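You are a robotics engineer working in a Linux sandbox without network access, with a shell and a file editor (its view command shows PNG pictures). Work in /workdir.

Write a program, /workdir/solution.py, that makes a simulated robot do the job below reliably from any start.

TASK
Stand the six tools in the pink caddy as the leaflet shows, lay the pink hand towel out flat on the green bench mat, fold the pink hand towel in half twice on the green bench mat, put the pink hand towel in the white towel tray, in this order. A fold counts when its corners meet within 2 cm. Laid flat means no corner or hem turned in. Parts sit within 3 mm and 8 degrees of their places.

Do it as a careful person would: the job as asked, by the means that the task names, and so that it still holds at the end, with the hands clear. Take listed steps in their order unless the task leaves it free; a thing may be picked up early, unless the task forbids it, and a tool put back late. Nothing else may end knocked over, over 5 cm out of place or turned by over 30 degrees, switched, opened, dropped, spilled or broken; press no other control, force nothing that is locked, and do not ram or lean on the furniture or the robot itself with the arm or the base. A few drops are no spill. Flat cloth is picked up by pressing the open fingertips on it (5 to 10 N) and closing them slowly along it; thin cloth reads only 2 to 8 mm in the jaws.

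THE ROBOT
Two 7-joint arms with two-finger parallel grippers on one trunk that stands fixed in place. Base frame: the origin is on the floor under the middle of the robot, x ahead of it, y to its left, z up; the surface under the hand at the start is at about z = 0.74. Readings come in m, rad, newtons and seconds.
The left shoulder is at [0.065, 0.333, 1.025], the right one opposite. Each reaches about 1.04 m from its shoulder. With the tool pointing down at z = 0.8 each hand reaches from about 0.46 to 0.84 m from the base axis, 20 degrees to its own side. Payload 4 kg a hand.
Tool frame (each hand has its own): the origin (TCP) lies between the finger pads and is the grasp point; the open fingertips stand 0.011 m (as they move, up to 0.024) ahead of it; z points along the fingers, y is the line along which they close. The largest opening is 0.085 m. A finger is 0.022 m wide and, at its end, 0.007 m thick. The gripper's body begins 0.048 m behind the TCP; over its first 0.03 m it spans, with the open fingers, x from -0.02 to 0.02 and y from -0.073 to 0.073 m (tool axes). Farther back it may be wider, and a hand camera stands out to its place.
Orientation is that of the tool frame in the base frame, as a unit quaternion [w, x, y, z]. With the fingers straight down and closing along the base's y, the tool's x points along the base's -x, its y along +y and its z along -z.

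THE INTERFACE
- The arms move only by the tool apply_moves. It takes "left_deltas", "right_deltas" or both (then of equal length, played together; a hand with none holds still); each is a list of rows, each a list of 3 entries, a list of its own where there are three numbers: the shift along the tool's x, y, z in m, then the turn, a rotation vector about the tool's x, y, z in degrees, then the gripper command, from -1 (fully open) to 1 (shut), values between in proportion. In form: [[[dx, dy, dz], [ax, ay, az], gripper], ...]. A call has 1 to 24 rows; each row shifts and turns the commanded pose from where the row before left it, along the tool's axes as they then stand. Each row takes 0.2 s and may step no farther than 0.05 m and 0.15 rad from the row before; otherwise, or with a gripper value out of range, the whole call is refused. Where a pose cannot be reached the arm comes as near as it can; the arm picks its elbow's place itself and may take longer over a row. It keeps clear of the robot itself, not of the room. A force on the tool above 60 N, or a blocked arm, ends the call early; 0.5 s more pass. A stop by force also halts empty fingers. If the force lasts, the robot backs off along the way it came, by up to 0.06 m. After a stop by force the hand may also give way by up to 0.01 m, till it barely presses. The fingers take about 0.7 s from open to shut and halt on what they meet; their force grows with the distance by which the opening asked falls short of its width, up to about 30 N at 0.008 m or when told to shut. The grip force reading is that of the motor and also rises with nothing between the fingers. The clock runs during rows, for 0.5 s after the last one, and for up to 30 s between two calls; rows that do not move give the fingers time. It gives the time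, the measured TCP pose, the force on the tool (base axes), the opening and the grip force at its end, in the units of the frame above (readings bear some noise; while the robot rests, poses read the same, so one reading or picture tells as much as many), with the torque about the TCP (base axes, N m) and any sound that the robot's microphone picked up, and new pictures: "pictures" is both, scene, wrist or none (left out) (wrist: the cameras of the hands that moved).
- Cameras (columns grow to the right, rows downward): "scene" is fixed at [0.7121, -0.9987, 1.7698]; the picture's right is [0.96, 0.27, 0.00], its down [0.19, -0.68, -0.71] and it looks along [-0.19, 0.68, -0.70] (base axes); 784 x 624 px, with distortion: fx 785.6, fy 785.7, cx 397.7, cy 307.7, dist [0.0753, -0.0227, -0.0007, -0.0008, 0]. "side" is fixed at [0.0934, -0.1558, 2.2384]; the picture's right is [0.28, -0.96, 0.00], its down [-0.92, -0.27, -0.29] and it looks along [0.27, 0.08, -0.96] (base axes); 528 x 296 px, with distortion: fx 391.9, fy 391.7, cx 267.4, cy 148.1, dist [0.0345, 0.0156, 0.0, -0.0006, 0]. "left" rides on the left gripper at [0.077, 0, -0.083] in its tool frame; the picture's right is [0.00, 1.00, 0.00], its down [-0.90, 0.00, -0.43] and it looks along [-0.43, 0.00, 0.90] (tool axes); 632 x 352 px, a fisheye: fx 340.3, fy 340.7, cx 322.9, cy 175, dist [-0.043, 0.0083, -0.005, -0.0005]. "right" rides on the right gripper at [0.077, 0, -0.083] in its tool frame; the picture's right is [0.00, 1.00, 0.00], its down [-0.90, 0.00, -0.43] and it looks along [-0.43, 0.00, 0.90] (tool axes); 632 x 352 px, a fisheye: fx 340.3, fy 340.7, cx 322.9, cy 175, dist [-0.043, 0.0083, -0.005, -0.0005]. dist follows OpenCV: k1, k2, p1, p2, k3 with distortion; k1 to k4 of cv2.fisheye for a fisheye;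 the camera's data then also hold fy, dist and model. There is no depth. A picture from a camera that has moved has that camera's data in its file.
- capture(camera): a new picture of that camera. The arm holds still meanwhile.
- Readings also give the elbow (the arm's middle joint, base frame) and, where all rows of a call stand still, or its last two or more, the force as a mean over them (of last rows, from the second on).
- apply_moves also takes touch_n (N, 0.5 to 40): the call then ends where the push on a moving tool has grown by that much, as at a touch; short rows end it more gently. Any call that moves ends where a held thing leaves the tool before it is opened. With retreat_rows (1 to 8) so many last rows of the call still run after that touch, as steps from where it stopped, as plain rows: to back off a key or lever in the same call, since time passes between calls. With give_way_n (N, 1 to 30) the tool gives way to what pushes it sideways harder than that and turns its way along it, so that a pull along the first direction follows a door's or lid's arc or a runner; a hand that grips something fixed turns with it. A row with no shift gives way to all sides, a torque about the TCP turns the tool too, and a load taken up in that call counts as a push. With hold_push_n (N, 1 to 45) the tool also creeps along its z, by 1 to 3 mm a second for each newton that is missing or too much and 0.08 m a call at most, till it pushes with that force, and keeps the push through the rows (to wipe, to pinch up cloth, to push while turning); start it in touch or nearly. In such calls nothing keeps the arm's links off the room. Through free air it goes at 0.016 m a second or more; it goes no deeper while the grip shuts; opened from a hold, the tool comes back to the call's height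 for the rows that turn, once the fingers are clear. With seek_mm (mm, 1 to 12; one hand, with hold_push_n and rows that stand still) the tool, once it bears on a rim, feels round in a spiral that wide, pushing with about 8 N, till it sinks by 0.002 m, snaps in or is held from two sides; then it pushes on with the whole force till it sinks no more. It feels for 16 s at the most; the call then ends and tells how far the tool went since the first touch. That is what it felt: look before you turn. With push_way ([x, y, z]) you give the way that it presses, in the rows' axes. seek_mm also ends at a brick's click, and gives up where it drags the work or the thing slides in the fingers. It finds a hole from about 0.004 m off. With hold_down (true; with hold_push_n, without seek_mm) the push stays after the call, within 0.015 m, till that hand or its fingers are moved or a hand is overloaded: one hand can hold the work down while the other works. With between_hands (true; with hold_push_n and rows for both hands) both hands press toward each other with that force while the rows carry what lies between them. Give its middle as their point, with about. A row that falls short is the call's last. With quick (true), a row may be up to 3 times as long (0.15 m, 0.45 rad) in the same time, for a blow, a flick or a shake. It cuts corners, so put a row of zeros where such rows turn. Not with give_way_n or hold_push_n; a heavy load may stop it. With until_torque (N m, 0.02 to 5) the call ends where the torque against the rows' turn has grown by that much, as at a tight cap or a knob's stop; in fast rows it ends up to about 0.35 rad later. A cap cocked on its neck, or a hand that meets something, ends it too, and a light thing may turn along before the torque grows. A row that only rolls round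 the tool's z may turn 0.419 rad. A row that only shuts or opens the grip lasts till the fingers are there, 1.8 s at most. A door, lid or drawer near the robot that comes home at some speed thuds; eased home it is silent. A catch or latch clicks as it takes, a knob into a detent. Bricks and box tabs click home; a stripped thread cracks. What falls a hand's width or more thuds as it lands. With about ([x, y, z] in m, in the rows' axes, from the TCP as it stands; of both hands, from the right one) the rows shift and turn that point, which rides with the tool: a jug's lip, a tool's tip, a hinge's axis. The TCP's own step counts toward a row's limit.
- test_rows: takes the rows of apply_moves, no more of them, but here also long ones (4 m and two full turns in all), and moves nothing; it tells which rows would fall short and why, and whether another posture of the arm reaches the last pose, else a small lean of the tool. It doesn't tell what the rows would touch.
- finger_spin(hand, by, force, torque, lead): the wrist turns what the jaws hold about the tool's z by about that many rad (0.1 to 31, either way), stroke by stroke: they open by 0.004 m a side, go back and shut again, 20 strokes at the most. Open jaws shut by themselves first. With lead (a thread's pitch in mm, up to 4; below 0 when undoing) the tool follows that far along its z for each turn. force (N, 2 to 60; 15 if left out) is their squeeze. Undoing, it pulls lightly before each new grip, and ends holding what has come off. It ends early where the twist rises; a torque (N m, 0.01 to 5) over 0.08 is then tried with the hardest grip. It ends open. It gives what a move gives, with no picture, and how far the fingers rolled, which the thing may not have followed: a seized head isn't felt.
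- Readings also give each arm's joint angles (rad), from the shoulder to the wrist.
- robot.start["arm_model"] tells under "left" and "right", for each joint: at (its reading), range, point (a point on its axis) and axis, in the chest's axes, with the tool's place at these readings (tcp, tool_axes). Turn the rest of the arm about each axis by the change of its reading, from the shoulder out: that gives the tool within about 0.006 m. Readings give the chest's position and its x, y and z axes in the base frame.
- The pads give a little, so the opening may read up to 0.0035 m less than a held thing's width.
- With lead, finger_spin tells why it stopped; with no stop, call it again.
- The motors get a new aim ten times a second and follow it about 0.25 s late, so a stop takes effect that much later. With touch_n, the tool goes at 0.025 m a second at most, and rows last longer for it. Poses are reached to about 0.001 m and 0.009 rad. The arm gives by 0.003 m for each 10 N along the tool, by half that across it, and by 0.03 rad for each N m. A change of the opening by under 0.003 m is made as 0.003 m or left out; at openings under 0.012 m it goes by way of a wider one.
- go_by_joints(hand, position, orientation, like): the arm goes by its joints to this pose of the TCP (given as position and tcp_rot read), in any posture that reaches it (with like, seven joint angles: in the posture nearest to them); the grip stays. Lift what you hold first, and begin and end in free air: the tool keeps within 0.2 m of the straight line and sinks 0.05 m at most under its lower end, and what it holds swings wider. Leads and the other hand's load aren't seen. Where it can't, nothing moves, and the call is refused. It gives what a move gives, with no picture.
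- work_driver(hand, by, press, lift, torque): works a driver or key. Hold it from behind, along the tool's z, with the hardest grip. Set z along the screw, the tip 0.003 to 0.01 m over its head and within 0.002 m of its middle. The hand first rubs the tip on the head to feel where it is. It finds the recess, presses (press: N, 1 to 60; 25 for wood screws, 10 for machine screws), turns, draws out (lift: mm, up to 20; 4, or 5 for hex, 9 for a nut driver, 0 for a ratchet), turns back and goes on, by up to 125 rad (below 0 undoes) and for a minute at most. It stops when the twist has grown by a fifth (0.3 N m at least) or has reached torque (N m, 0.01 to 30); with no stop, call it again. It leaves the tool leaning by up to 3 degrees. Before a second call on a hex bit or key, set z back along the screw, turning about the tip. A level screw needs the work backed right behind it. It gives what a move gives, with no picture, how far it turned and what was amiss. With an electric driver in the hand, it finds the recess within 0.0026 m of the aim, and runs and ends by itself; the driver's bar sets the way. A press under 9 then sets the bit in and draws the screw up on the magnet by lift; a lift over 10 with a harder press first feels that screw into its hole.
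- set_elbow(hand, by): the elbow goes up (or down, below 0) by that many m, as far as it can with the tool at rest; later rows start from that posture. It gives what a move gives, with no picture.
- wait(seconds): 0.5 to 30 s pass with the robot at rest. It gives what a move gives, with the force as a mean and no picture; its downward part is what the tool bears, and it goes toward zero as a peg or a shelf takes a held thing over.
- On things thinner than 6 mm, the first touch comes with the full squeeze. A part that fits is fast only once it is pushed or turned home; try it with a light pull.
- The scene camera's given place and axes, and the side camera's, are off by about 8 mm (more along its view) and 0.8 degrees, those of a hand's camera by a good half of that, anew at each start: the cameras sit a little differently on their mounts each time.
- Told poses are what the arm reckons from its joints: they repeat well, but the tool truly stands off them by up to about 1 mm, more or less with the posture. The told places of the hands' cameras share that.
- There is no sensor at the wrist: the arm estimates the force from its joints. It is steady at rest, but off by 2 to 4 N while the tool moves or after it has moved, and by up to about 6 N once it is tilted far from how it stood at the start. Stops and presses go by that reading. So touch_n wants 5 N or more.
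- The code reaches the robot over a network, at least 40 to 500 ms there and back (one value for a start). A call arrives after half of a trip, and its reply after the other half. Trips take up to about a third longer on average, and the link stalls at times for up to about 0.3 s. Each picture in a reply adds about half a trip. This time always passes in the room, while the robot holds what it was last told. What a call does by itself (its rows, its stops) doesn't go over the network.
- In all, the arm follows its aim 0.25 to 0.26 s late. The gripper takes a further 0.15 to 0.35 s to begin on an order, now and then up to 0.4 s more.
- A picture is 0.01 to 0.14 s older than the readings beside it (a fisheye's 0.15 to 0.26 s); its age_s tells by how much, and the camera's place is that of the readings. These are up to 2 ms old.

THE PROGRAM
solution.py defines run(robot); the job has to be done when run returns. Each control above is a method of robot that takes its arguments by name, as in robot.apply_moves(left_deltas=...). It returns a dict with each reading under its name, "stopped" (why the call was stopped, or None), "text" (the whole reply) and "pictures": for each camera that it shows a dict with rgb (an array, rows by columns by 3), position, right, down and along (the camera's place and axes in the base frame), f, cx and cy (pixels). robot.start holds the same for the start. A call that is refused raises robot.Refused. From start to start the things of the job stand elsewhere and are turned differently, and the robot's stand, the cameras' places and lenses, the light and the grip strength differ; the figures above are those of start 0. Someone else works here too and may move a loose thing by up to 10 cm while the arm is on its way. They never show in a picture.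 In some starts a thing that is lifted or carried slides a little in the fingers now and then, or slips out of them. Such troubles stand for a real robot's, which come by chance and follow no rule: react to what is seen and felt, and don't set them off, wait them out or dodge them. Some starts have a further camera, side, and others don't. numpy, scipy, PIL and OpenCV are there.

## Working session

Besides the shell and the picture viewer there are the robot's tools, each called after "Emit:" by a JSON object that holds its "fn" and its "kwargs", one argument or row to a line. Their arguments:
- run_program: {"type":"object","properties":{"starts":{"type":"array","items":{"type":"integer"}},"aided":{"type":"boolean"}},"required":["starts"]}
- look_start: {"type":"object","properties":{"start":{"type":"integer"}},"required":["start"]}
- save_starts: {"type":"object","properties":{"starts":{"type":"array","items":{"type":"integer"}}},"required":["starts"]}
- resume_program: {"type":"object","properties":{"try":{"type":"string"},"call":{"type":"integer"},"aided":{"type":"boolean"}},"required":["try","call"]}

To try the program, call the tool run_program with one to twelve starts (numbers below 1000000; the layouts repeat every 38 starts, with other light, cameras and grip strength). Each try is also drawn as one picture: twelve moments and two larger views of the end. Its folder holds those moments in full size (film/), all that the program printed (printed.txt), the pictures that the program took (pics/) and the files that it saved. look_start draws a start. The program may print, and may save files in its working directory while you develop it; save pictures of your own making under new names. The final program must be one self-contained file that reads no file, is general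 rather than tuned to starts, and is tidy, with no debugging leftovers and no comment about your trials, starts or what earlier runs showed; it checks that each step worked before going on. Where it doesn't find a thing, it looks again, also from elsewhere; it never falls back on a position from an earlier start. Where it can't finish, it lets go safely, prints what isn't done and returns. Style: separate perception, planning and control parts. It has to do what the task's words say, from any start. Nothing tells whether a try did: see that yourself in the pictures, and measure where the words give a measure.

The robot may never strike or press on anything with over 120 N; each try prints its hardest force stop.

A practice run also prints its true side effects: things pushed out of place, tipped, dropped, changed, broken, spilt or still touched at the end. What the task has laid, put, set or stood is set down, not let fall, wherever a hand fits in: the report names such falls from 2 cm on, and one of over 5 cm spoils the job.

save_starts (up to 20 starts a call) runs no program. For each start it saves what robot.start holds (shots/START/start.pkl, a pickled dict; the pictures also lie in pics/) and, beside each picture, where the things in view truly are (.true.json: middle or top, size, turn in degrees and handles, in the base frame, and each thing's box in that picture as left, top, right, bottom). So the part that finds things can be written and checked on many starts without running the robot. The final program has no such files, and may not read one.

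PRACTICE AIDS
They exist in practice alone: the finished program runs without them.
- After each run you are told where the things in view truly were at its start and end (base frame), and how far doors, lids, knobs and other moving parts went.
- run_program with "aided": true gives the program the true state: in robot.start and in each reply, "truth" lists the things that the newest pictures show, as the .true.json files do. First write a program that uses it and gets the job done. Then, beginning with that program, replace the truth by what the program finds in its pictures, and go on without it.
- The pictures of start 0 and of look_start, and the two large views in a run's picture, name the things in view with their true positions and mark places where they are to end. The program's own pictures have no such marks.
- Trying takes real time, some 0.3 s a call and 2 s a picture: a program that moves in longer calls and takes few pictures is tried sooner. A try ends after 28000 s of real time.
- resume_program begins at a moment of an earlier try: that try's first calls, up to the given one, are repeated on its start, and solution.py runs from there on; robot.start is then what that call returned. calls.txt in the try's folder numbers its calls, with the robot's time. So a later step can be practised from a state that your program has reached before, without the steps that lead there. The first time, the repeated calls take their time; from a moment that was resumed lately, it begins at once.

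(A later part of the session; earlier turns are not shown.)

```bash
cd /workdir; cat src/e_tools.py
```

```text
# ---------------------------------------------------------------- filling the caddy


class CaddyJob:
    """Stands the tools in the caddy, with the left hand."""

    hand = "left"

    def __init__(self, bench):
        self.bench, self.rig, self.things = bench, bench.rig, bench.things
        self.seated, self.grip_width, self.opening, self.picked_at, self.gripped = [], 0.0, 0.0, None, None

    # Finding the things

    def places_to_look(self):
        mat = self.things[MAT].p
        return [(mat + [x, y, 0], yaw) for x, y, yaw in
                [(0, 0.33, 180), (-0.1, 0.33, 90), (0.1, 0.33, 150), (-0.1, 0.1, 180), (0, 0.48, 90), (0.05, -0.1, 180)]]

    def find_holders(self):
        """Looks from one place after another till the caddy and the board have each been seen whole."""
        missing, places, yaws = [CADDY, BOARD], self.places_to_look(), [90, 180, 135, 45]
        while missing and places:
            view = self.bench.look_at(self.hand, *places.pop(0), 0.42, 12)
            for shape in list(missing) if view else []:
                pose = find_holder(shape, [view], without(self.things, *TOOLS) | {MAT: self.things[MAT]})
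                if pose is None:
                    continue
                self.things[shape] = pose
                if shows_both_ends(view, shape, pose) or not yaws:
                    missing.remove(shape)
                else:
                    places.insert(0, (pose.p, yaws.pop(0)))
        if missing:
            raise Setback(f"the {missing[0].name} was not found")
        self.things.update({tool: socket(tool, CADDY, self.things[CADDY]) for tool in self.seated})

    def calibrate(self):
        """Finds how the hand's camera sits, from views of the caddy from three sides."""
        for height in (0.25, 0.29):
            views = self.bench.look_round(self.hand, self.things[CADDY].p, (180, 100, 20), height)
            error, poses, fit = calibrate(views, self.things, [CADDY, MAT])
            if len(views) > 1 and fit.share > 0.5:
                self.rig.mount_errors[self.hand] = error
                self.things.update(poses)
                return
            self.find_holders()
        raise Setback("the hand's camera could not be set against the caddy")

    def find_tools(self):
        """Finds the board and all tools that are not yet in the caddy."""
        missing = [tool for tool in TOOLS if tool not in self.seated]
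        for tool in missing:
            self.things.pop(tool, None)
        middles = [self.things[BOARD].p, self.things[CADDY].p] + [place for place, _ in self.places_to_look()[:4]]
        for k, middle in enumerate(middles):
            views = self.bench.look_round(self.hand, middle, (20, 100, 180)[::1 if k % 2 == 0 else -1], 0.33)
            if k == 0:
                board = find_holder(BOARD, views, self.things)
                self.things[BOARD] = self.things[BOARD] if board is None else board
            for tool in list(missing):
                pose = find_tool(tool, views, self.things)
                if pose is not None:
                    self.things[tool] = pose
                    missing.remove(tool)
            if not missing:
                return
        raise Setback(f"the {missing[0].name} was not found")

    def still_there(self, shape, view, exact=True):
        """Checks in the view that a thing has not been moved, and refines its place where the view allows."""
        hand = self.rig.pose(self.hand)
        things = self.things | {tool: hand @ held for tool, held in self.bench.held[self.hand].items()}
        pose, fit = track(shape, self.things[shape], [view], things, leeway=(0.002, 0.002, 0.02))
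        if fit.expected < 30:
            return True
        if exact and fit.share > 0.4:
            self.things[shape] = pose
        if shape in TOOLS and likeness(shape, self.things[shape].p[None], pose.R[:, 2], [view])[0] > 0.4:
            return True
        return fit.share > (0.25 if exact else 0.08)

    # Handling one tool

    def pick(self, tool, grip):
        bench, rig, hand = self.bench, self.rig, self.hand
        goal, width, self.opening = grip.on(tool, self.things[tool]), grip.width(tool), grip.opening(tool)
        view = bench.look_at(hand, self.things[tool].to_world(UP * tool.height / 2), wrap(goal.yaw + 180), 0.27)
        loose = [BOARD] + [shape for shape in TOOLS if shape not in self.seated]
        if view is not None and not all(self.still_there(shape, view, shape is tool) for shape in loose):
            raise Setback("something has been moved")
        goal = grip.on(tool, self.things[tool])
        top = self.things[tool].to_world(tool.wireframe)[:, 2].max()
        above = top + 0.012 - lowest({gripper(self.opening): ORIGIN}, goal)
        rig.set_fingers([hand], self.opening, rest=0)
        bench.travel(hand, rig.arms[hand].within_reach(goal.raised(above)))
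        if not self.still_there(tool, rig.look(hand)):
            raise Setback(f"the {tool.name} has been moved")
        goal = grip.on(tool, self.things[tool])
        rig.glide({hand: [rig.arms[hand].within_reach(goal.raised(above)), goal]}, step=0.005, touch_n=9)
        if rig.pose(hand).p[2] - goal.p[2] > 0.003:
            raise Setback(f"the fingers met something above the {tool.name}")
        rig.set_fingers([hand], max(0.0, width - 0.01), rows=5, rest=2)
        if not width - tool.squash < rig.width(hand) < width + 0.0015 or rig.width(hand) < 0.0005:
            rig.set_fingers([hand], self.opening)
            bench.rise(hand)
            raise Setback(f"the {tool.name} is not rightly between the pads")
        self.picked_at = pose = self.things.pop(tool)
        bench.held[hand][tool] = Pose(rig.pose(hand).p, goal.R).inverse() @ pose.shifted(
            goal.R[:, 1] * (goal.R[:, 1] @ (rig.pose(hand).p - goal.p)))
        self.grip_width, self.gripped = rig.width(hand), bench.held[hand][tool]
        rig.glide({hand: [rig.pose(hand).raised(0.03)]}, step=0.012)

    def look_at_load(self, tool, tipped):
        """Checks that the tool is still in the hand, and finds how it sits there. Gives the view."""
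        if self.rig.width(self.hand) < self.grip_width - 0.002:
            raise Setback(f"the {tool.name} has slipped out")
        view = self.rig.look(self.hand)
        self.bench.held[self.hand][tool] = find_held(tool, self.gripped, self.rig.pose(self.hand), view, tipped) or self.gripped
        return view

    def release(self, tool):
        bench, rig, hand = self.bench, self.rig, self.hand
        self.things[tool] = rig.pose(hand) @ bench.held[hand].pop(tool)
        rig.set_fingers([hand], self.opening, rows=3)
        bench.rise(hand)

    def foot_height(self, tool):
        """How high the held tool's foot is above the floor of the sockets."""
        return (self.rig.pose(self.hand) @ self.bench.held[self.hand][tool]).p[2] - BENCH_Z - CADDY_FLOOR

    def feel_in(self, tool, hand_pose, turn):
        """Lowers the tool into its socket, feeling round where it meets the rim. True once it is down."""
        rig, hand = self.rig, self.hand
        rig.glide({hand: [hand_pose(turn, SOCKET_DEPTH + 0.005), hand_pose(turn, -0.002)]}, step=0.004, touch_n=8)
        for twist in (12, -12, 24, -24) if tool.creased else ():
            if self.foot_height(tool) > SOCKET_DEPTH - 0.005:
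                rig.glide({hand: [rig.pose(hand).raised(0.005), hand_pose(turn + twist, SOCKET_DEPTH + 0.004)]})
                rig.glide({hand: [hand_pose(turn + twist, -0.002)]}, step=0.004, touch_n=8)
        if self.foot_height(tool) > SOCKET_DEPTH - 0.005:
            if tool.creased:
                rig.glide({hand: [rig.pose(hand).raised(0.005), hand_pose(turn, SOCKET_DEPTH + 0.002)]})
            rig.set_fingers([hand], None, rows=4, rest=0, hold_push_n=10, seek_mm=4,
                            push_way=(rig.pose(hand).R.T @ -UP).tolist())
        if 0.003 < self.foot_height(tool) < SOCKET_DEPTH - 0.003:
            rig.glide({hand: [rig.pose(hand).raised(-self.foot_height(tool) - 0.002)]}, step=0.004, touch_n=12)
        return self.foot_height(tool) < 0.012

    def seat(self, tool, turn):
        """Stands the held tool in its socket."""
        bench, rig, hand = self.bench, self.rig, self.hand

        def hand_pose(turn, height):
            return seat_in_caddy(tool, self.things[CADDY], turn).raised(height) @ bench.held[hand][tool].inverse()

        for attempt in range(3):
            bench.travel(hand, bench.around(hand).ascent(hand_pose(turn, SOCKET_DEPTH), bench.load(hand))[-1])
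            if not self.still_there(CADDY, self.look_at_load(tool, attempt > 0)):
                self.find_holders()
                continue
            bench.travel(hand, hand_pose(turn, SOCKET_DEPTH + 0.012))
            if self.still_there(CADDY, self.look_at_load(tool, attempt > 0)):
                if self.feel_in(tool, hand_pose, turn):
                    return self.release(tool)
                rig.glide({hand: [rig.pose(hand).raised(SOCKET_DEPTH + 0.012 - self.foot_height(tool))]}, step=0.01)
        raise Setback(f"the {tool.name} does not go into its socket")

    def set_down(self, tool, rest):
        """Sets the held tool down on the bench."""
        bench, rig, hand = self.bench, self.rig, self.hand
        goal = rest @ bench.held[hand][tool].inverse()
        bench.travel(hand, goal.raised(0.035))
        rig.glide({hand: [goal.raised(-0.003)]}, step=0.003, touch_n=6)
        self.release(tool)

    def is_seated(self, tool):
        return np.linalg.norm(self.things[tool].p - socket(tool, CADDY, self.things[CADDY]).p) < 0.004

    def confirm_seated(self, tool):
        """Looks whether the tool stands on the floor of its socket."""
        self.rig.set_fingers([self.hand], FULL_OPENING, rest=2)
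        self.things[tool] = socket(tool, CADDY, self.things[CADDY])
        if not self.still_there(tool, self.rig.look(self.hand)) or not self.is_seated(tool):
            raise Setback(f"the {tool.name} does not stand in its socket")

    def move_on(self, tool, tried):
        """Takes the tool to its socket, or to a place from which it can go there."""
        around = self.bench.around(self.hand, tool)
        plan = plan_seating(around, tool, self.things[tool], tried) or plan_seating(around, tool, self.things[tool])
        if plan is None:
            relay = plan_relay(around, tool, self.things[tool])
            if relay is None:
                raise Setback(f"the {tool.name} cannot be gripped where it is")
            self.pick(tool, relay[0])
            self.set_down(tool, relay[1])
        else:
            tried.append(plan)
            self.pick(tool, plan[0])
            self.seat(tool, plan[1])
            self.confirm_seated(tool)

    def stand(self, tool):
        tried, trouble = [], None
        for _ in range(7):
            try:
                if trouble:
                    self.start_afresh()
                    trouble = None
                if not self.is_seated(tool):
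                    self.move_on(tool, tried)
                if self.is_seated(tool):
                    return self.seated.append(tool)
            except Setback as setback:
                trouble = setback
        raise trouble or Setback(f"the {tool.name} did not get to its socket")

    def put_back(self):
        """Sets what is still in the hand down where it came from."""
        held = self.bench.held[self.hand]
        if not self.rig.grips(self.hand):
            held.clear()
        for tool in list(held):
            self.set_down(tool, self.picked_at)

    def start_afresh(self):
        self.put_back()
        self.bench.rise(self.hand)
        self.find_holders()
        self.find_tools()

    def undone(self):
        return [f"standing the {tool.name} in the caddy" for tool in TOOLS if tool not in self.seated]

    def run(self):
        self.bench.park(other(self.hand))
        self.find_holders()
        self.calibrate()
        self.find_tools()
        for tool in TOOLS:
            self.stand(tool)
```

```bash
cd /workdir; cat src/e_rig.py src/f_run.py dev/hooks.py dev/lim.py dev/skip.py dev/res.py dev/film.py
```

```text
# ======================================================================================
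# Control
# ======================================================================================


class Rig:
    """The robot's readings, moves and cameras."""

    def __init__(self, robot):
        self.robot, self.readings = robot, robot.start
        self.arms = {hand: ArmModel(robot.start, hand) for hand in HANDS}
        self.opening = {hand: self.width(hand) if self.width(hand) > 0.03 else 0.0 for hand in HANDS}
        self.aims = {hand: self.pose(hand) for hand in HANDS}
        self.mount_errors, self.greys = {}, {}

    def pose(self, hand):
        w, x, y, z = self.readings[f"{hand}_tcp_rot"]
        return Pose(self.readings[f"{hand}_position"], Rotation.from_quat([x, y, z, w]).as_matrix())

    def joints(self, hand):
        return np.array(self.readings[f"{hand}_joint angles"])

    def width(self, hand):
        return self.readings[f"{hand}_gripper_width"]

    def grips(self, hand):
        return self.readings[f"{hand}_finger_force"] > 4 and self.width(hand) > 0.0004

    def has_slipped(self):
        """Whether the last call ended because something slid from the fingers."""
        return "left the" in (self.readings["stopped"] or "")

    def view(self, camera, picture):
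        view = View(picture, self.mount_errors.get(camera), self.greys.get(camera))
        self.greys.setdefault(camera, view.grey)
        if camera in HANDS:
            fingers = gripper(self.width(camera)).solids[:6]
            view.blank_out(fingers, self.pose(camera), 3 if camera in self.mount_errors else 16)
        return view

    def look(self, camera):
        return self.view(camera, self.robot.capture(camera=camera)["pictures"][camera])

    def call(self, control, **arguments):
        """Runs one of the robot's controls. True if it ran to its end."""
        try:
            self.readings = getattr(self.robot, control)(**arguments)
        except self.robot.Refused as refusal:
            raise Setback(f"a move was refused: {refusal}")
        for hand, aim in self.aims.items():
            now = self.pose(hand)
            if self.readings["stopped"] or np.linalg.norm(aim.p - now.p) + 0.1 * np.linalg.norm(aim.turn_to(now)) > 0.004:
                self.aims[hand] = now
        return not self.readings["stopped"]

    def glide(self, paths, opening=None, step=0.035, rows=1, rest=0, **guards):
        """Moves the hands straight from pose to pose, the fingers going evenly to the opening.

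        Each stretch takes at least so many rows; rest rows follow. True if nothing stopped it.
        """
        trail = {hand: [self.aims[hand]] for hand in paths}
        for goals in zip(*paths.values()):
            starts = [trail[hand][-1] for hand in paths]
            count = max([rows] + [steps_between(a, b, step, 0.14) for a, b in zip(starts, goals)])
            for hand, a, b in zip(paths, starts, goals):
                trail[hand] += [a.toward(b, (k + 1) / count) for k in range(count)]
        widths = {}
        for hand, poses in trail.items():
            last = self.opening[hand] if opening is None else opening
            widths[hand] = np.r_[np.linspace(self.opening[hand], last, len(poses)), [last] * rest]
            poses += poses[-1:] * rest
        return all(self.play({hand: (trail[hand][k:k + 25], widths[hand][k + 1:k + 25]) for hand in paths}, **guards)
                   for k in range(0, len(poses) - 1, 24))

    def play(self, moves, **guards):
        """One call of apply_moves: for each hand its poses, and the openings from the second pose on."""
        rows = {}
        for hand, (poses, widths) in moves.items():
            grips = np.clip(1 - 2 * widths / FULL_OPENING, -1, 1).tolist()
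            rows[f"{hand}_deltas"] = [[a.to_local(b.p).tolist(), np.degrees(a.turn_to(b)).tolist(), grip]
                                      for a, b, grip in zip(poses, poses[1:], grips)]
            self.aims[hand], self.opening[hand] = poses[-1], widths[-1]
        return self.call("apply_moves", **rows, **guards)

    def set_fingers(self, hands, opening, rows=1, rest=1, **guards):
        return self.glide({hand: [self.aims[hand]] for hand in hands}, opening, rows=rows, rest=rest, **guards)

    def swing(self, hand, pose, posture):
        x, y, z, w = Rotation.from_matrix(pose.R).as_quat().tolist()
        self.aims[hand] = pose
        return self.call("go_by_joints", hand=hand, position=pose.p.tolist(), orientation=[w, x, y, z],
                         like=posture.tolist())


def other(hand):
    return HANDS[1 - HANDS.index(hand)]


class Bench:
    """What is known of the things on the bench, and moves that keep clear of them."""

    def __init__(self, rig):
        self.rig, self.things, self.held = rig, {}, {hand: {} for hand in HANDS}

    def around(self, hand, *ignored):
        things = {shape: pose for shape, pose in self.things.items() if shape not in ignored}
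        return Surroundings(self.rig.arms[hand], things, self.rig.arms[other(hand)], self.rig.joints(other(hand)))

    def load(self, hand):
        return {gripper(max(self.rig.opening[hand], self.rig.width(hand))): ORIGIN, **self.held[hand]}

    def travel(self, hand, goal):
        """Takes the hand to a pose by way of the free air above the things."""
        rig = self.rig
        routes = plan_journey(self.around(hand), rig.pose(hand), rig.joints(hand), goal, self.load(hand))
        if routes is None:
            raise NoWay(f"the {hand} hand has no clear way")
        for route in routes:
            if route.straight:
                arrived = rig.glide({hand: route.up + [route.over] + route.down})
            else:
                arrived = ((not route.up or rig.glide({hand: route.up})) and rig.swing(hand, route.over, route.posture)
                           and (not route.down or rig.glide({hand: route.down})))
            if not arrived:
                break
        if np.linalg.norm(rig.pose(hand).p - goal.p) > 0.01:
            raise Setback(f"the {hand} hand was stopped on its way")

    def rise(self, hand):
        way = self.around(hand).ascent(self.rig.pose(hand), self.load(hand))
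        if way:
            self.rig.glide({hand: way})

    def look_at(self, hand, target, yaw, height, pitch=0.0):
        """A view of the target, or None where the hand cannot get to such a place."""
        pose = plan_look(self.around(hand), target, yaw, height, pitch)
        if pose is None:
            return None
        if not self.held[hand] and self.rig.opening[hand] < FULL_OPENING:
            self.rise(hand)
            self.rig.set_fingers([hand], FULL_OPENING, rest=0)
        try:
            self.travel(hand, pose)
        except NoWay:
            return None
        return self.rig.look(hand)

    def look_round(self, hand, target, yaws, height):
        views = [self.look_at(hand, target, yaw, height) for yaw in yaws]
        return [view for view in views if view is not None]

    def park(self, hand):
        """Takes the hand up and to its own side."""
        side = 1 if hand == "left" else -1
        for x, y in itertools.product((-0.08, 0.0, 0.08), (0.33, 0.25)):
            pose = Pose(self.things[MAT].p + [x, side * y, 0.3], hand_axes(180, 10))
            pose = self.rig.arms[hand].within_reach(pose)
            if np.linalg.norm(self.rig.pose(hand).p - pose.p) < 0.005:
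                return
            if self.rig.arms[hand].posture(pose) is not None:
                return self.travel(hand, pose)

    def search(self, hand, finder, targets, what):
        """Looks from one place after another till the finder finds its thing in the view."""
        for target, yaw in targets:
            view = self.look_at(hand, target, yaw, 0.42, 12)
            found = None if view is None else finder(view)
            if found is not None:
                return found
        raise Setback(f"the {what} was not found")

    def find_mat(self):
        """Finds the mat, which also places the furniture, and the towel that lies on it."""
        rig = self.rig
        views = [rig.view(camera, picture) for camera, picture in rig.robot.start["pictures"].items()]
        mat = find_mat(views)
        for hand in HANDS if mat is None else ():
            rig.glide({hand: [rig.pose(hand).raised(0.06) @ Pose(np.zeros(3), rot("y", 15))]})
            views += [rig.look(hand), rig.look("scene")]
            mat = find_mat(views)
        if mat is None:
            raise Setback("the mat was not found")
        self.things[MAT] = mat
        outline = towel_outline(views, mat, BENCH_Z + 0.015)
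        if outline is not None:
            self.things.update([heap_of(outline)])


def run(robot):
    bench = Bench(Rig(robot))
    jobs = [CaddyJob(bench), TowelJob(bench)]
    try:
        bench.find_mat()
        for job in jobs:
            job.run()
    except Setback as setback:
        print(f"Stopped, as {setback}. Not done: {'; '.join(step for job in jobs for step in job.undone())}.")
        for job in jobs:
            with contextlib.suppress(Setback):
                job.put_back()
    for hand in HANDS if MAT in bench.things else ():
        with contextlib.suppress(Setback):
            bench.park(hand)


# ---- development logging
import time as _time
_LOG = open("log.txt", "a"); _T = {}; _t0 = _time.time(); _RIG = []
np.set_printoptions(precision=4, suppress=True, linewidth=200)
def log(*a):
    print(f"{_RIG[0].readings['time'] if _RIG else 0:6.1f} {_time.time()-_t0:5.0f}", *a, file=_LOG, flush=True)
def _note(r):
    for x in r.get("truth") or []: _T[x["name"]] = x
_NAMES = {"caddy": "manicure caddy", "parts board": "left manicure caddy parts board"}
def _tr(shape):
    x = _T.get(_NAMES.get(shape.name, shape.name))
    return "" if not x or "centre" not in x else f"TRUE {x['centre']} yaw {x.get('yaw')} tilt {x.get('tilt')} z {x.get('foot_top_z')}"
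def _ps(P): return "None" if P is None else f"{P.p} yaw {P.yaw:.1f} z {P.R[:,2].round(3)}"
def _wrap(owner, name, after=None, before=None):
    f = owner[name] if isinstance(owner, dict) else getattr(owner, name)
    def g(*a, **k):
        if before: before(*a, **k)
        r = f(*a, **k)
        if after: after(r, *a, **k)
        return r
    if isinstance(owner, dict): owner[name] = g
    else: setattr(owner, name, g)
_N = [0]
def _called(r, rig, control, **k):
    L = rig.readings; _note(L); _N[0] += 1
    hands = [h for h in HANDS if h + "_deltas" in k or k.get("hand") == h]
    n = max([len(v) for kk, v in k.items() if kk.endswith("_deltas")] or [0])
    g = {kk: v for kk, v in k.items() if kk in ("touch_n", "hold_push_n", "seek_mm", "quick")}
    extra = [l[:200] for l in L["text"].split("\n") if l and not l.startswith(("left_", "right_", "time", "chest", "left joints", "right joints", "stops so", "hardest"))]
    log(f"  #{_N[0]} {control[:5]} {n or ''} {g or ''}", *[f"| {h[0]} {L[h+'_position']} e={((rig.pose(h).p-rig.aims[h].p)*1e3).round(1)} {np.degrees(rig.aims[h].turn_to(rig.pose(h))).round(1)} F={L[h+'_contact_force']} w={L[h+'_gripper_width']} gf={L[h+'_finger_force']}" for h in hands], (L["stopped"] or "")[:60], [x for x in extra if not x.startswith("stopped in row")] or "")
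_wrap(Rig, "call", _called)
def _init(r, rig, robot):
    _RIG[:] = [rig]; _note(robot.start); cap = robot.capture
    def capture(**k):
        x = cap(**k); _note(x); _N[0] += 1; log(f"  #{_N[0]} capture", k["camera"]); return x
    try: robot.capture = capture
    except Exception as e: log("no capture hook", e)
_wrap(Rig, "__init__", _init)
G = globals()
_QUIET = [0]
def _loud(name, after):
    def before(*a, **k): _QUIET[0] += 1
    def aft(r, *a, **k): _QUIET[0] -= 1; after(r, *a, **k)
    _wrap(G, name, aft, before)
_loud("find_holder", lambda r, sh, *a: log("find", sh.name, _ps(r), _tr(sh)))
_loud("find_tool", lambda r, sh, *a: log("find", sh.name, _ps(r), _tr(sh)))
_wrap(G, "find_mat", lambda r, *a: log("mat", _ps(r)))
_wrap(G, "find_tray", lambda r, *a: log("tray", _ps(r), _T.get("towel tray")))
_wrap(G, "track", lambda r, sh, *a, **k: _QUIET[0] or log("track", sh.name, r[1].met, "/", r[1].expected, (r[1].values * 1000).round(1), _ps(r[0]), _tr(sh)))
_wrap(G, "calibrate", lambda r, *a, **k: log("calibrate", (r[2].values * 1000).round(1), r[2].met, "/", r[2].expected))
def _held(r, tool, held, hand, view, tipped):
    x = _T.get(tool.name) or {}
    def e(P): return None if P is None or not x else ((np.array(x["centre"]) - (hand @ P).to_world(UP * tool.height / 2)) * 1e3).round(1)
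    log("INHAND", tool.name, "true-nominal", e(held), "true-fit", e(r), "fit tip", r and np.degrees(held.turn_to(r)).round(0), "tilt", x.get("tilt"), "yaw", x and round(wrap(x["yaw"] - (hand @ held).yaw, tool.symmetry), 1))
    _dump("held", tool=tool.name, held=(held.p, held.R), hand=(hand.p, hand.R), view=view.src)
_wrap(G, "find_held", _held)
_wrap(G, "plan_seating", lambda r, a, tool, *_: log("plan", tool.name, r))
_wrap(G, "plan_relay", lambda r, a, tool, pose: log("relay", tool.name, r and (r[0], _ps(r[1]))))
_wrap(G, "plan_route", lambda r, *a: (r is None or r.gap < 0.012) and log("route gap", r and r.gap))
def _sb(self, *a): Exception.__init__(self, *a); log("SETBACK", *a)
Setback.__init__ = _sb

import pickle as _pk
def _viewed(r, rig, camera, picture): r.src = (dict(picture), rig.mount_errors.get(camera), rig.greys.get(camera), rig.width(camera) if camera in HANDS else None, (rig.pose(camera).p, rig.pose(camera).R) if camera in HANDS else None)
_wrap(Rig, "view", _viewed)
def _dump(kind, **k):
    with open(f"d{_N[0]:03d}_{kind}.pkl", "wb") as f: _pk.dump(dict(k, truth=dict(_T)), f)

def _towel(tag=""):
    x = _T.get("pink hand towel") or {}
    c = np.array(x.get("own_corners", np.zeros((4, 3))))
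    d = lambda i, j: int(round(np.linalg.norm(c[i] - c[j]) * 1e3))
    log("TOWEL", tag, (c * 1000).round().astype(int).tolist(), "sides", [d(i, (i + 1) % 4) for i in range(4)], "diag", [d(0, 2), d(1, 3)], "open", x.get("lies_open"), "top", x.get("top_z"))
def _looked(r, job, *a, **k):
    s = r; r = s.outline; _towel("look")
    log("SHEET", (s.corners * 1000).round().astype(int).tolist(), "sides", (s.sides * 1000).round(), "dent %.1f" % (s.dent * 1e3), "blunt", (s.bluntness * 1000).round(), "area %.3f" % (area_of(r) / TOWEL_LENGTH / TOWEL_WIDTH))
    _dump("towel", view=job.view.src, outline=r, things={sh.name: (P.p, P.R) for sh, P in job.things.items()}, place=job.place, ways=list(job.ways))
_wrap(TowelJob, "look", _looked)
def _carry(job, holds, lay, *a, **k):
    fold = isinstance(lay, Turnover)
    log("CARRY", *[f"{h} {H.pose.p} yaw {wrap(H.pose.yaw+180):.0f} cost {H.cost:.1f}" for h, H in holds.items()], "way", lay.way + 180 * isinstance(lay, Stowing), "kind", ("F" if fold else "L") + str(next(iter(holds.values())).pinch.layers))
    _dump("carry", holds={h: (H.pose.p, H.pose.R) for h, H in holds.items()})
_wrap(TowelJob, "carry", None, _carry); _wrap(TowelJob, "turn_over", None, _carry)
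_wrap(TowelJob, "slide", None, lambda job, hand, path: log("CARRY", hand, "way", job.ways[1] + wrap(path[-1].yaw - path[0].yaw), "kind S4"))
def _co(r, view, corner, endward, sideward, inset, z):
    x = _T.get("pink hand towel") or {}; c = np.array(x.get("own_corners", np.zeros((4, 3))))[:, :2]
    near = c[np.linalg.norm(c - corner, axis=1) < 0.045]; M = np.array([endward, sideward])
    log("CORNER", None if r is None else (M @ r * 1e3).round(1), "true", ((near - corner) @ M.T * 1e3).round(1).tolist())
    _dump("corner", view=view.src, args=(corner, endward, sideward, inset, z))
_wrap(G, "corner_offset", _co)
_wrap(G, "calibrate", lambda r, views, things, *a, **k: _dump("calib", views=[v.src for v in views], things={sh.name: (P.p, P.R) for sh, P in things.items()}, error=r[0]))
_wrap(G, "corner_spread", lambda r, *a: log("VERDICT est%.0f" % (r * 1e3)))
_wrap(G, "has_flap", lambda r, *a: r and log("VERDICT flap"))
_wrap(Sheet, "is_folded", lambda r, s, n: r or log("VERDICT notfolded", n))
def _limit(rig, *a, **k):
    if _time.time() - _t0 > 3300: raise GivenUp("time")
_wrap(Rig, "call", None, _limit)

def _skip(self):
    self.bench.park(other(self.hand)); self.find_holders(); self.calibrate()
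    for tool in TOOLS:
        x = _T.get(tool.name)
        if x and not x["tilt"]: self.things[tool] = upright(x["centre"], x["foot_top_z"][0], x["yaw"])
CaddyJob.run = _skip

import os as _os, json as _json, glob as _glob
_RUN = int(_os.path.basename(_os.getcwd())[:3])
def resumed(robot, src):
    d = _pk.load(open(src, "rb")); log("keys", "arm_model" in robot.start)
    rig = Rig(robot); bench = Bench(rig)
    rig.mount_errors["left"], rig.greys["left"] = d["view"][1], d["view"][2]
    shapes = {s.name: s for s in [MAT, TRAY, CADDY, BOARD] + TOOLS}
    for n, P in d["things"].items(): bench.things[shapes[n]] = Pose(*P)
    job = TowelJob(bench); job.place = d["place"]
    return job, Sheet(d["outline"])
def side_look(job, point, way):
    """camera looks at the point from the bearing 'way'"""
    for pitch, out in ((-25, 0.0),):
        R = hand_axes(way + 180, pitch); look = R @ np.array([-0.43, 0, 0.9])
        pose = Pose(at_height(point, BENCH_Z) - look * 0.19 - R @ CAMERA_ON_HAND, R)
        job.rig.set_fingers(["left"], FULL_OPENING, rest=0)
        try: job.bench.travel("left", pose); job.rig.look("left")
        except Setback: pass
def right_cam(job, src):
    job.rig.mount_errors["right"] = _pk.load(open(sorted(_glob.glob(f"/workdir/runs/{src}/d*_calib.pkl"))[1], "rb"))["error"]
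def setf(fold, **k):
    log("VERDICT", " ".join(str(v).replace(" ", "") for v in k.values()))
    for a, b in k.items(): setattr(fold, a, b)
def offs(tag, way):
    c = np.array(_T["pink hand towel"]["own_corners"]); o = _ORDER[0] if _ORDER else _ORDER.append(np.argsort(c[:, 2])) or _ORDER[0]
    M = rot("z", way).T; d = (c[o[1:]] - c[o[0]]) @ M.T * 1e3
    log("OFFS", tag, "A", (c[o[0]] * 1e3).round().astype(int).tolist(), *["%+d,%+d,%+d" % tuple(v.round()) for v in d], "=%.0f" % max(np.linalg.norm(a[:2] - b[:2]) * 1e3 for a in c for b in c), "^%.0f" % (_T["pink hand towel"]["top_z"] * 1e3 - 740))
_ORDER = []
def side_cam(job, point, way, dist=0.27, pitch=-35):
    R = hand_axes(way + 180, pitch); look = R @ np.array([-0.43, 0, 0.9])
    pose = Pose(at_height(point, BENCH_Z) - look * dist - R @ CAMERA_ON_HAND, R)
    job.rig.set_fingers(["left"], FULL_OPENING, rest=0); job.bench.travel("left", pose); job.eye = "right"
import re as _re
_START = int(_os.path.basename(_os.getcwd()).split("start")[1].split("_")[0])
def resume_at(robot, run, call, base=None):
    """job and sheet at a look of an earlier try (base: the try that it was resumed from)"""
    src = f"{run:03d}_start{_START}"; pk = f"/workdir/runs/{src}/d{call:03d}_towel.pkl"
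    job, sheet = resumed(robot, pk); d = _pk.load(open(pk, "rb"))
    right_cam(job, f"{base or run:03d}_start{_START}")
    pic, err, grey, width, pose = d["view"]; job.view = View(pic, err, grey); job.view.src = d["view"]
    job.rig.mount_errors["left"] = _pk.load(open(sorted(_glob.glob(f"/workdir/runs/{base or run:03d}_start{_START}/d*_calib.pkl"))[0], "rb"))["error"]
    job.rig.greys.clear()
    job.ways = d.get("ways", []); log("ways", job.ways)
    _T.update(d["truth"]); _towel("look")
    return job, sheet

_glide = Rig.glide; _FILM = [False]
def _g(rig, paths, *a, **k):
    n = len(next(iter(paths.values())))
    if n == 5 and _FILM[0]: _towel("hang")
    r = _glide(rig, paths, *a, **k)
    if n == 4 and _FILM[0]: _towel("laid")
    return r
Rig.glide = _g
def _cf(job, holds, lay, *a): _FILM[0] = 1
def _cf0(r, job, holds, lay, *a): _FILM[0] = 0
_wrap(TowelJob, "turn_over", _cf0, _cf)
```

```bash
cd /workdir; cat src/d_plan.py; cat dev/t32.py dev/L.py
```

```text
# ---------------------------------------------------------------- keeping clear

AMPLE = 0.03
CEILING = BENCH_Z + CADDY_FLOOR + max(tool.height for tool in TOOLS) + 0.025
ORIGIN = Pose(np.zeros(3))


def lowest(load, pose):
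    """The height of the lowest point of a load (shapes with their poses in the hand's frame)."""
    return min((pose @ place).to_world(shape.wireframe)[:, 2].min() for shape, place in load.items())


def gap_between(shape, pose, other, other_pose):
    """The least distance between two things, up to AMPLE."""
    relative = other_pose.inverse() @ pose
    if np.linalg.norm(relative.p) > shape.extent + other.extent + AMPLE:
        return AMPLE
    points = relative.to_world(shape.wireframe)
    low, high = other.wireframe.min(axis=0) - 0.05, other.wireframe.max(axis=0) + 0.05
    points = points[((points > low) & (points < high)).all(axis=1)]
    if not len(points):
        return AMPLE
    return min(AMPLE, other.gaps(points).min(), shape.gaps(relative.to_local(other.wireframe)).min())


class Surroundings:
    """What one arm has to keep clear of: things, furniture and the other arm."""

    def __init__(self, arm, things, other_arm=None, other_joints=None):
        self.arm, self.mat, self.things = arm, things[MAT], without(things)
        self.other_balls = other_arm and other_arm.balls(other_joints)
        self.other_hand = other_arm and other_arm.forward(other_joints)[0]

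    def fixed_gap(self, points, radii=0.0):
        return min((FURNITURE.gaps(self.mat.to_local(points)) - radii).min(), (ROBOT_STAND.gaps(points) - radii).min())

    def gap(self, pose, load, q=None, ignore=()):
        """The least distance from the hand and its load, and with q from the arm, to anything."""
        gaps = [AMPLE]
        for shape, place in load.items():
            gaps.append(self.fixed_gap((pose @ place).to_world(shape.wireframe)))
            gaps += [gap_between(shape, pose @ place, *thing) for thing in self.things.items() if thing[0] not in ignore]
            if self.other_hand:
                gaps.append(gap_between(shape, pose @ place, gripper(FULL_OPENING), self.other_hand))
        if q is not None:
            centres, radii = self.arm.balls(q)
            gaps.append(self.fixed_gap(centres[4:], radii[4:]))
            if self.other_balls:
                gaps.append(gap_of_balls((centres, radii), self.other_balls))
        return min(gaps)

    def leaflet_gap(self, pose, load):
        return min(LEAFLET_SPACE.gaps(self.mat.to_local((pose @ place).to_world(shape.wireframe))).min()
                   for shape, place in load.items())

    def ascent(self, pose, load, extra=0.0):
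        """Poses that lead from this one up to where the hand and its load pass over everything."""
        rise = CEILING + extra - lowest(load, pose)
        heights = np.linspace(0, rise, math.ceil(rise / 0.025) + 1)[1:] if rise > 0.005 else []
        return [self.arm.within_reach(pose.raised(height)) for height in heights]


def gap_of_balls(first, second):
    distances = np.linalg.norm(first[0][:, None] - second[0][None], axis=-1)
    return (distances - first[1][:, None] - second[1][None]).min()


@dataclass
class Route:
    """Straight moves up, a swing of the joints (or a straight move) to above the goal, straight moves down."""
    up: list
    over: Pose
    posture: np.ndarray
    down: list
    gap: float
    straight: bool


def plan_route(around, start, q, goal, load):
    """The clearest way from the start, with the joints at q, to the goal; None if there is none."""
    arm, best = around.arm, None
    for swing, extra in itertools.product((0.0, 0.5, -0.5), (0.0, 0.04, 0.1)):
        up, down = around.ascent(start, load, extra), ([goal] + around.ascent(goal, load, extra))[::-1]
        lifted, posture = [q] + (arm.follow(q, up) or []), arm.posture(down[0], swing)
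        if posture is None or arm.follow(posture, down[1:]) is None:
            continue
        count = math.ceil(np.abs(posture - lifted[-1]).max() / 0.15) + 2
        gap = AMPLE
        for q_now in np.linspace(lifted[-1], posture, count)[1:]:
            pose = arm.forward(q_now)[0]
            gap = min(gap, around.gap(pose, load, q_now), lowest(load, pose) - BENCH_Z - 0.05,
                      max(around.leaflet_gap(pose, load), 0.0) + 0.008)
        if best is None or gap > best.gap + 0.003:
            best = Route(up, down[0], posture, down[1:], gap, np.abs(posture - lifted[-1]).max() < 0.25)
        if gap > 0.012:
            break
    return best


def plan_journey(around, start, q, goal, load):
    """A clear route to the goal, or two by way of the open air over the mat; else None."""
    def clear(route):
        return route is not None and route.gap > 0.002

    direct = plan_route(around, start, q, goal, load)
    if clear(direct):
        return [direct]
    side = np.sign(around.arm.shoulder[1])
    for y, x, share in itertools.product((0.2, 0.05), (-0.05, 0.05), (0.0, 1.0)):
        stop = Pose(around.mat.p + [x, side * y, 0.3], start.toward(goal, share).R)
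        first = plan_route(around, start, q, stop, load)
        second = plan_route(around, first.over, first.posture, goal, load) if clear(first) else None
        if clear(second):
            return [first, second]
    return None


def plan_look(around, target, yaw, height, pitch=0.0):
    """A hand pose from which its camera sees the target from so high, clear of the fingers."""
    load = {gripper(FULL_OPENING): ORIGIN}
    toward_middle = unit(around.mat.p + [-0.1, 0.1, 0] - at_height(target, BENCH_Z))
    for retreat, lean in itertools.product((0.0, 0.04, 0.08, 0.14, 0.22), (0, 10, -10, 20)):
        R = hand_axes(yaw, pitch + lean)
        ray = R @ rot("y", -17) @ UP
        pose = Pose(at_height(target, BENCH_Z) + ray * height / ray[2] - R @ CAMERA_ON_HAND + retreat * toward_middle, R)
        pose = pose.raised(max(0.0, CEILING - lowest(load, pose)))
        q = around.arm.posture(pose)
        if q is not None and around.arm.joint_margin(q) > 0.1 and q[3] > 0.3:
            if min(around.gap(pose, load, q), around.leaflet_gap(pose, load) + 0.01) > 0.02:
                return pose
    return None


# ---------------------------------------------------------------- gripping and standing tools

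PLAY, PAD_LENGTH = 0.014, 0.025
BEST_MERIT = 0.02


@dataclass
class Grip:
    """The hand's turn and pitch against a tool, and how far from its foot the fingertips end."""
    turn: float
    pitch: float
    height: float

    def span(self, tool, length):
        """How far the tool reaches along the fingers' line, over that length from the fingertips up."""
        pieces = [solid for solid in tool.solids if solid.z1 > self.height and solid.z0 < self.height + length]
        return np.concatenate([solid.corners[:, :2] @ hand_axes(self.turn)[:2, 1] for solid in pieces])

    def width(self, tool):
        return np.ptp(self.span(tool, PAD_LENGTH))

    def opening(self, tool):
        """The opening with which the fingers come and go."""
        return np.ptp(self.span(tool, tool.height)) + PLAY

    def on(self, tool, pose):
        """The hand's pose for this grip on the tool."""
        R, span, width = hand_axes(self.turn, self.pitch), self.span(tool, PAD_LENGTH), self.width(tool)
        tips = np.array([[x, y, fingertip_reach(width)] for x in (-0.011, 0.011) for y in (-width / 2, width / 2)])
        hand = pose @ Pose(R[:, 1] * (span.max() + span.min()) / 2 + UP * (self.height - (tips @ R[2]).min()), R)
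        return hand.raised(max(0.0, BENCH_Z + 0.001 - hand.to_world(tips)[:, 2].min()))


def approach_merit(around, pose, opening, plumb, watched, carried=None):
    """How good it is to come down to this pose: room on the way, and a free view of the watched points.

    The last stretch, as long as plumb, has to be straight down. None if the pose will not do.
    """
    arm, hand = around.arm, gripper(opening)
    q = arm.posture(pose)
    if q is None or arm.joint_margin(q) < 0.12 or pose.R[2, 2] > -0.25:
        return None
    if np.linalg.norm(arm.within_reach(pose.raised(plumb)).p[:2] - pose.p[:2]) > 1e-4:
        return None
    low_things = [shape for shape in around.things if not isinstance(shape, Tool)]
    behind_fingers = pose.to_world(hand.wireframe[hand.wireframe[:, 2] < -0.02])
    gap = around.gap(pose, {hand: ORIGIN}, q, ignore=low_things)
    if min([gap, behind_fingers[:, 2].min() - BENCH_Z - 0.003]
           + [gap_between(hand, pose, shape, around.things[shape]) for shape in low_things]) < 0.0015:
        return None
    load = {hand: ORIGIN, **(carried or {})}
    way = around.ascent(pose, load, 0.01)
    gap = min([gap] + [around.gap(step, load, ignore=low_things) for step in way[:5]])
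    if gap < 0.0015 or arm.follow(q, way) is None:
        return None
    seen = in_sight(watched, pose.raised(plumb).to_world(CAMERA_ON_HAND), without(around.things, *low_things)).mean()
    return min(gap, 0.012) + 0.008 * seen + 0.2 * min(around.leaflet_gap(pose, {hand: ORIGIN}), 0.0)


def picking_merit(around, tool, pose, grip):
    body = pose.to_world(np.outer(np.linspace(0.4, 1.0, 6), UP * tool.height))
    return approach_merit(around, grip.on(tool, pose), grip.opening(tool), 0.03, body)


def seat_in_caddy(tool, caddy, turn):
    return socket(tool, CADDY, caddy) @ Pose(np.zeros(3), rot("z", turn))


def seating_merit(around, tool, held, opening, turn):
    seat = seat_in_caddy(tool, around.things[CADDY], turn)
    rim = socket(tool, CADDY, around.things[CADDY]).to_world(at_height(tool.hole, SOCKET_DEPTH))
    return approach_merit(around, seat @ held.inverse(), opening, CADDY.height, rim, {tool: held})


def plan_seating(around, tool, pose, tried=()):
    """The grip that serves best both to pick the tool and to stand it in the caddy, and its turn there."""
    best, most = None, -np.inf
    height = tool.grip_height if stands(pose) else tool.lying_height or tool.grip_height
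    for tilt in range(0 if stands(pose) else 40 if tool.lying_height else 32, 65, 8):
        if most > 2 * BEST_MERIT - 0.0004 * tilt - 0.002:
            break
        seatings = {}
        flats = tool.flats if stands(pose) else [tool.lying_flat]
        for flat, side, pitch in itertools.product(flats, (0, 180), {tilt, -tilt}):
            grip = Grip(flat + side, pitch, height)
            held = grip.on(tool, pose).inverse() @ pose
            picking = picking_merit(around, tool, pose, grip)
            for turn in range(0, 360, tool.symmetry) if picking is not None else ():
                key = ((grip.turn + turn) % 360, pitch)
                if key not in seatings:
                    seatings[key] = seating_merit(around, tool, held, grip.opening(tool), turn)
                if seatings[key] is not None and (grip, turn) not in tried:
                    twist = abs(wrap(seat_in_caddy(tool, around.things[CADDY], turn).yaw - pose.yaw)) * stands(pose)
                    merit = picking + seatings[key] - 0.0004 * tilt - 0.00001 * twist
                    if merit > most:
                        best, most = (grip, turn), merit
    return best


def free_spots(things, count):
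    """Places on the mat and beside it that are farthest from all things, the freest first."""
    chart = Chart(things[MAT].p[:2] + [-0.13, -0.1], things[MAT].p[:2] + [0.12, 0.5], 0.01)
    room = np.min([off_footprint(shape, pose, chart.xy) if stands(pose)
                   else np.linalg.norm(chart.xy - pose.to_world(UP * shape.height / 2)[:2], axis=-1) - shape.height / 2
                   for shape, pose in without(things).items()], axis=0)
    spots = []
    while len(spots) < count and room.max() > 0.03:
        spots.append(chart.xy[np.unravel_index(room.argmax(), room.shape)])
        room[np.linalg.norm(chart.xy - spots[-1], axis=-1) < 0.06] = 0
    return spots


def plan_relay(around, tool, pose):
    """For a tool that cannot go to the caddy from where it is: a grip, and a better place to set it down."""
    if stands(pose):
        grips = [Grip(flat + side, sign * tilt, tool.grip_height) for tilt in (0, 16, 32)
                 for flat in tool.flats for side in (0, 180) for sign in (1, -1)]
    else:
        grips = [Grip(tool.lying_flat + side, sign * tilt, 0.2 * tool.height) for tilt in (90, 100, 80, 110, 70, 120)
                 for side in (0, 180) for sign in (1, -1)]
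    merits = [picking_merit(around, tool, pose, grip) for grip in grips]
    grips = [grip for grip, merit in sorted(((g, m) for g, m in zip(grips, merits) if m is not None),
                                            key=lambda pair: -round(pair[1], 3))][:3]
    for spot in free_spots({**around.things, MAT: around.mat}, 6) if grips else ():
        toward_robot = heading(around.arm.shoulder[:2] - spot)
        for turn in (0, 30, -30, 60, -60, 90, -90, 120, -120):
            bearing = toward_robot + turn
            rest = (upright(spot, BENCH_Z, bearing) if stands(pose)
                    else lying(tool, spot - direction(bearing) * tool.height / 2, bearing))
            if min(gap_between(tool, rest, *thing) for thing in around.things.items()) < 0.012:
                continue
            grip = next((grip for grip in grips if picking_merit(around, tool, rest, grip) is not None), None)
            if grip and plan_seating(around, tool, rest):
                return grip, rest
    return None
exec(open('/workdir/dev/L.py').read())
name=sys.argv[1]; rng=np.random.default_rng(0); pert=len(sys.argv)>3
for k,d in enumerate(helds((sys.argv[2] if len(sys.argv)>2 else '068_*')+'/d*')):
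    t=d['tool']
    if name not in t.name: continue
    v=mkview(d['view']); x=d['truth'].get(t.name,{})
    W={s:P for s,P in true_world(d['truth']).items() if s is not t and s in TOOLS}
    t0=time.time(); r=find_held(t,d['held'],d['hand'],v,W,False); dt=time.time()-t0
    _,cl,xx=max(DBG,key=lambda f:f[0])
    if not pert:
        def e(P): return (d['hand'].R.T@(np.array(x['centre'])-(d['hand']@P).to_world(UP*t.height/2))*1e3).round(1)
        print(d['f'][9:],'fit',r and e(r),'x',(xx*[1e3,57.3,57.3,57.3,1e3,1e3,100]).round(0),'cl %.2f'%cl,'t',x['tilt'],'y',round(wrap(x['yaw']-(d['hand']@d['held']).yaw,t.symmetry),1),'%.1fs'%dt)
    elif r is not None:
        out=[]
        for sl,tp in ((5,0),(12,0),(0,4),(0,-4),(-4,9),(3,-12)):
            pads=Pose([0,0,0.008]); h=pads.nudged([0,0,0,0,-math.radians(tp),0])@pads.inverse()@r.nudged([0,0,sl*1e-3,0,0,0])
            q=find_held(t,h,d['hand'],v,W,tp!=0)
            out.append('None' if q is None else '%.0f,%.0f'%((q.p-r.p)[0]*1e3,(q.p-r.p)[2]*1e3))
        print(d['f'][9:],*out,end=' | ')
exec(open('/workdir/dev/lib.py').read())
cal=pickle.load(open('/workdir/dev/cal005.pkl','rb'))
TN={t.name:t for t in TOOLS}
def true_world(T):
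    W={}
    for t in TOOLS:
        x=T.get(t.name)
        if x and not x['tilt']: W[t]=upright(x['centre'],x['foot_top_z'][0],x['yaw'])
    for sh,n in((CADDY,'manicure caddy'),(BOARD,'left manicure caddy parts board')): W[sh]=upright(T[n]['centre'],0.74,T[n]['yaw'])
    W[MAT]=upright(T['green bench mat']['top'],0.74,0); W[TRAY]=upright(T['towel tray']['top'],0.74,T['towel tray']['yaw'])
    return W
def overlay(s,sc=2,im=None,col=(0,255,255)):
    if im is None: im=cv2.resize(s.view.rgb,None,fx=sc,fy=sc,interpolation=cv2.INTER_CUBIC)
    for pts,al,c,mid,h in expected_edges(s):
        for u in s.view.project(s.pose.to_world(pts),s.camera): cv2.circle(im,(int((u[0]+.5)*sc),int((u[1]+.5)*sc)),1 if sc>2 else 0,col,-1)
    return im
def draw(v,W,sc=2):
    im=None
    for sh,P in W.items(): im=overlay(Sighting(v,sh,P,without(W,sh)),sc,im)
    return im

def err(P,Q,per=360):
    if P is None: return 'None'
    return f"({(P.p[0]-Q.p[0])*1e3:.1f},{(P.p[1]-Q.p[1])*1e3:.1f},{(P.p[2]-Q.p[2])*1e3:.0f},{wrap(P.yaw-Q.yaw,per):.1f})"

def mkview(src):
    p,me,g,w,H=src; v=View(p,me,g)
    if H is not None: v.blank_out(gripper(w).solids[:6],Pose(*H),3)
    return v
def helds(pat):
    for f in sorted(glob.glob(f'/workdir/runs/{pat}_held.pkl')):
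        d=pickle.load(open(f,'rb')); d['f']=f.split('/')[-2][:12]+'/'+f.split('/')[-1][:4]; d['tool']=TN[d['tool']]; d['held']=Pose(*d['held']); d['hand']=Pose(*d['hand']); yield d
def mount(run):
    l=[x for x in open(rundir(run)+'/log.txt') if ' calibrate' in x][0]; return np.array([float(t) for t in l.split('[')[1].split(']')[0].split()][:6])*1e-3
def views(run,cam='left'):
    P=pics(run,cam); g=View(P[0]).grey; me=mount(run) if cam=='left' else None
    for p in P[1:]:
        v=View(p,me,g); v.file=p['file']; yield v
def crop(im,uv,half,sc):
    im=cv2.copyMakeBorder(im,half*sc,half*sc,half*sc,half*sc,0); x,y=int(uv[0]*sc),int(uv[1]*sc); return im[y:y+2*half*sc,x:x+2*half*sc]
```

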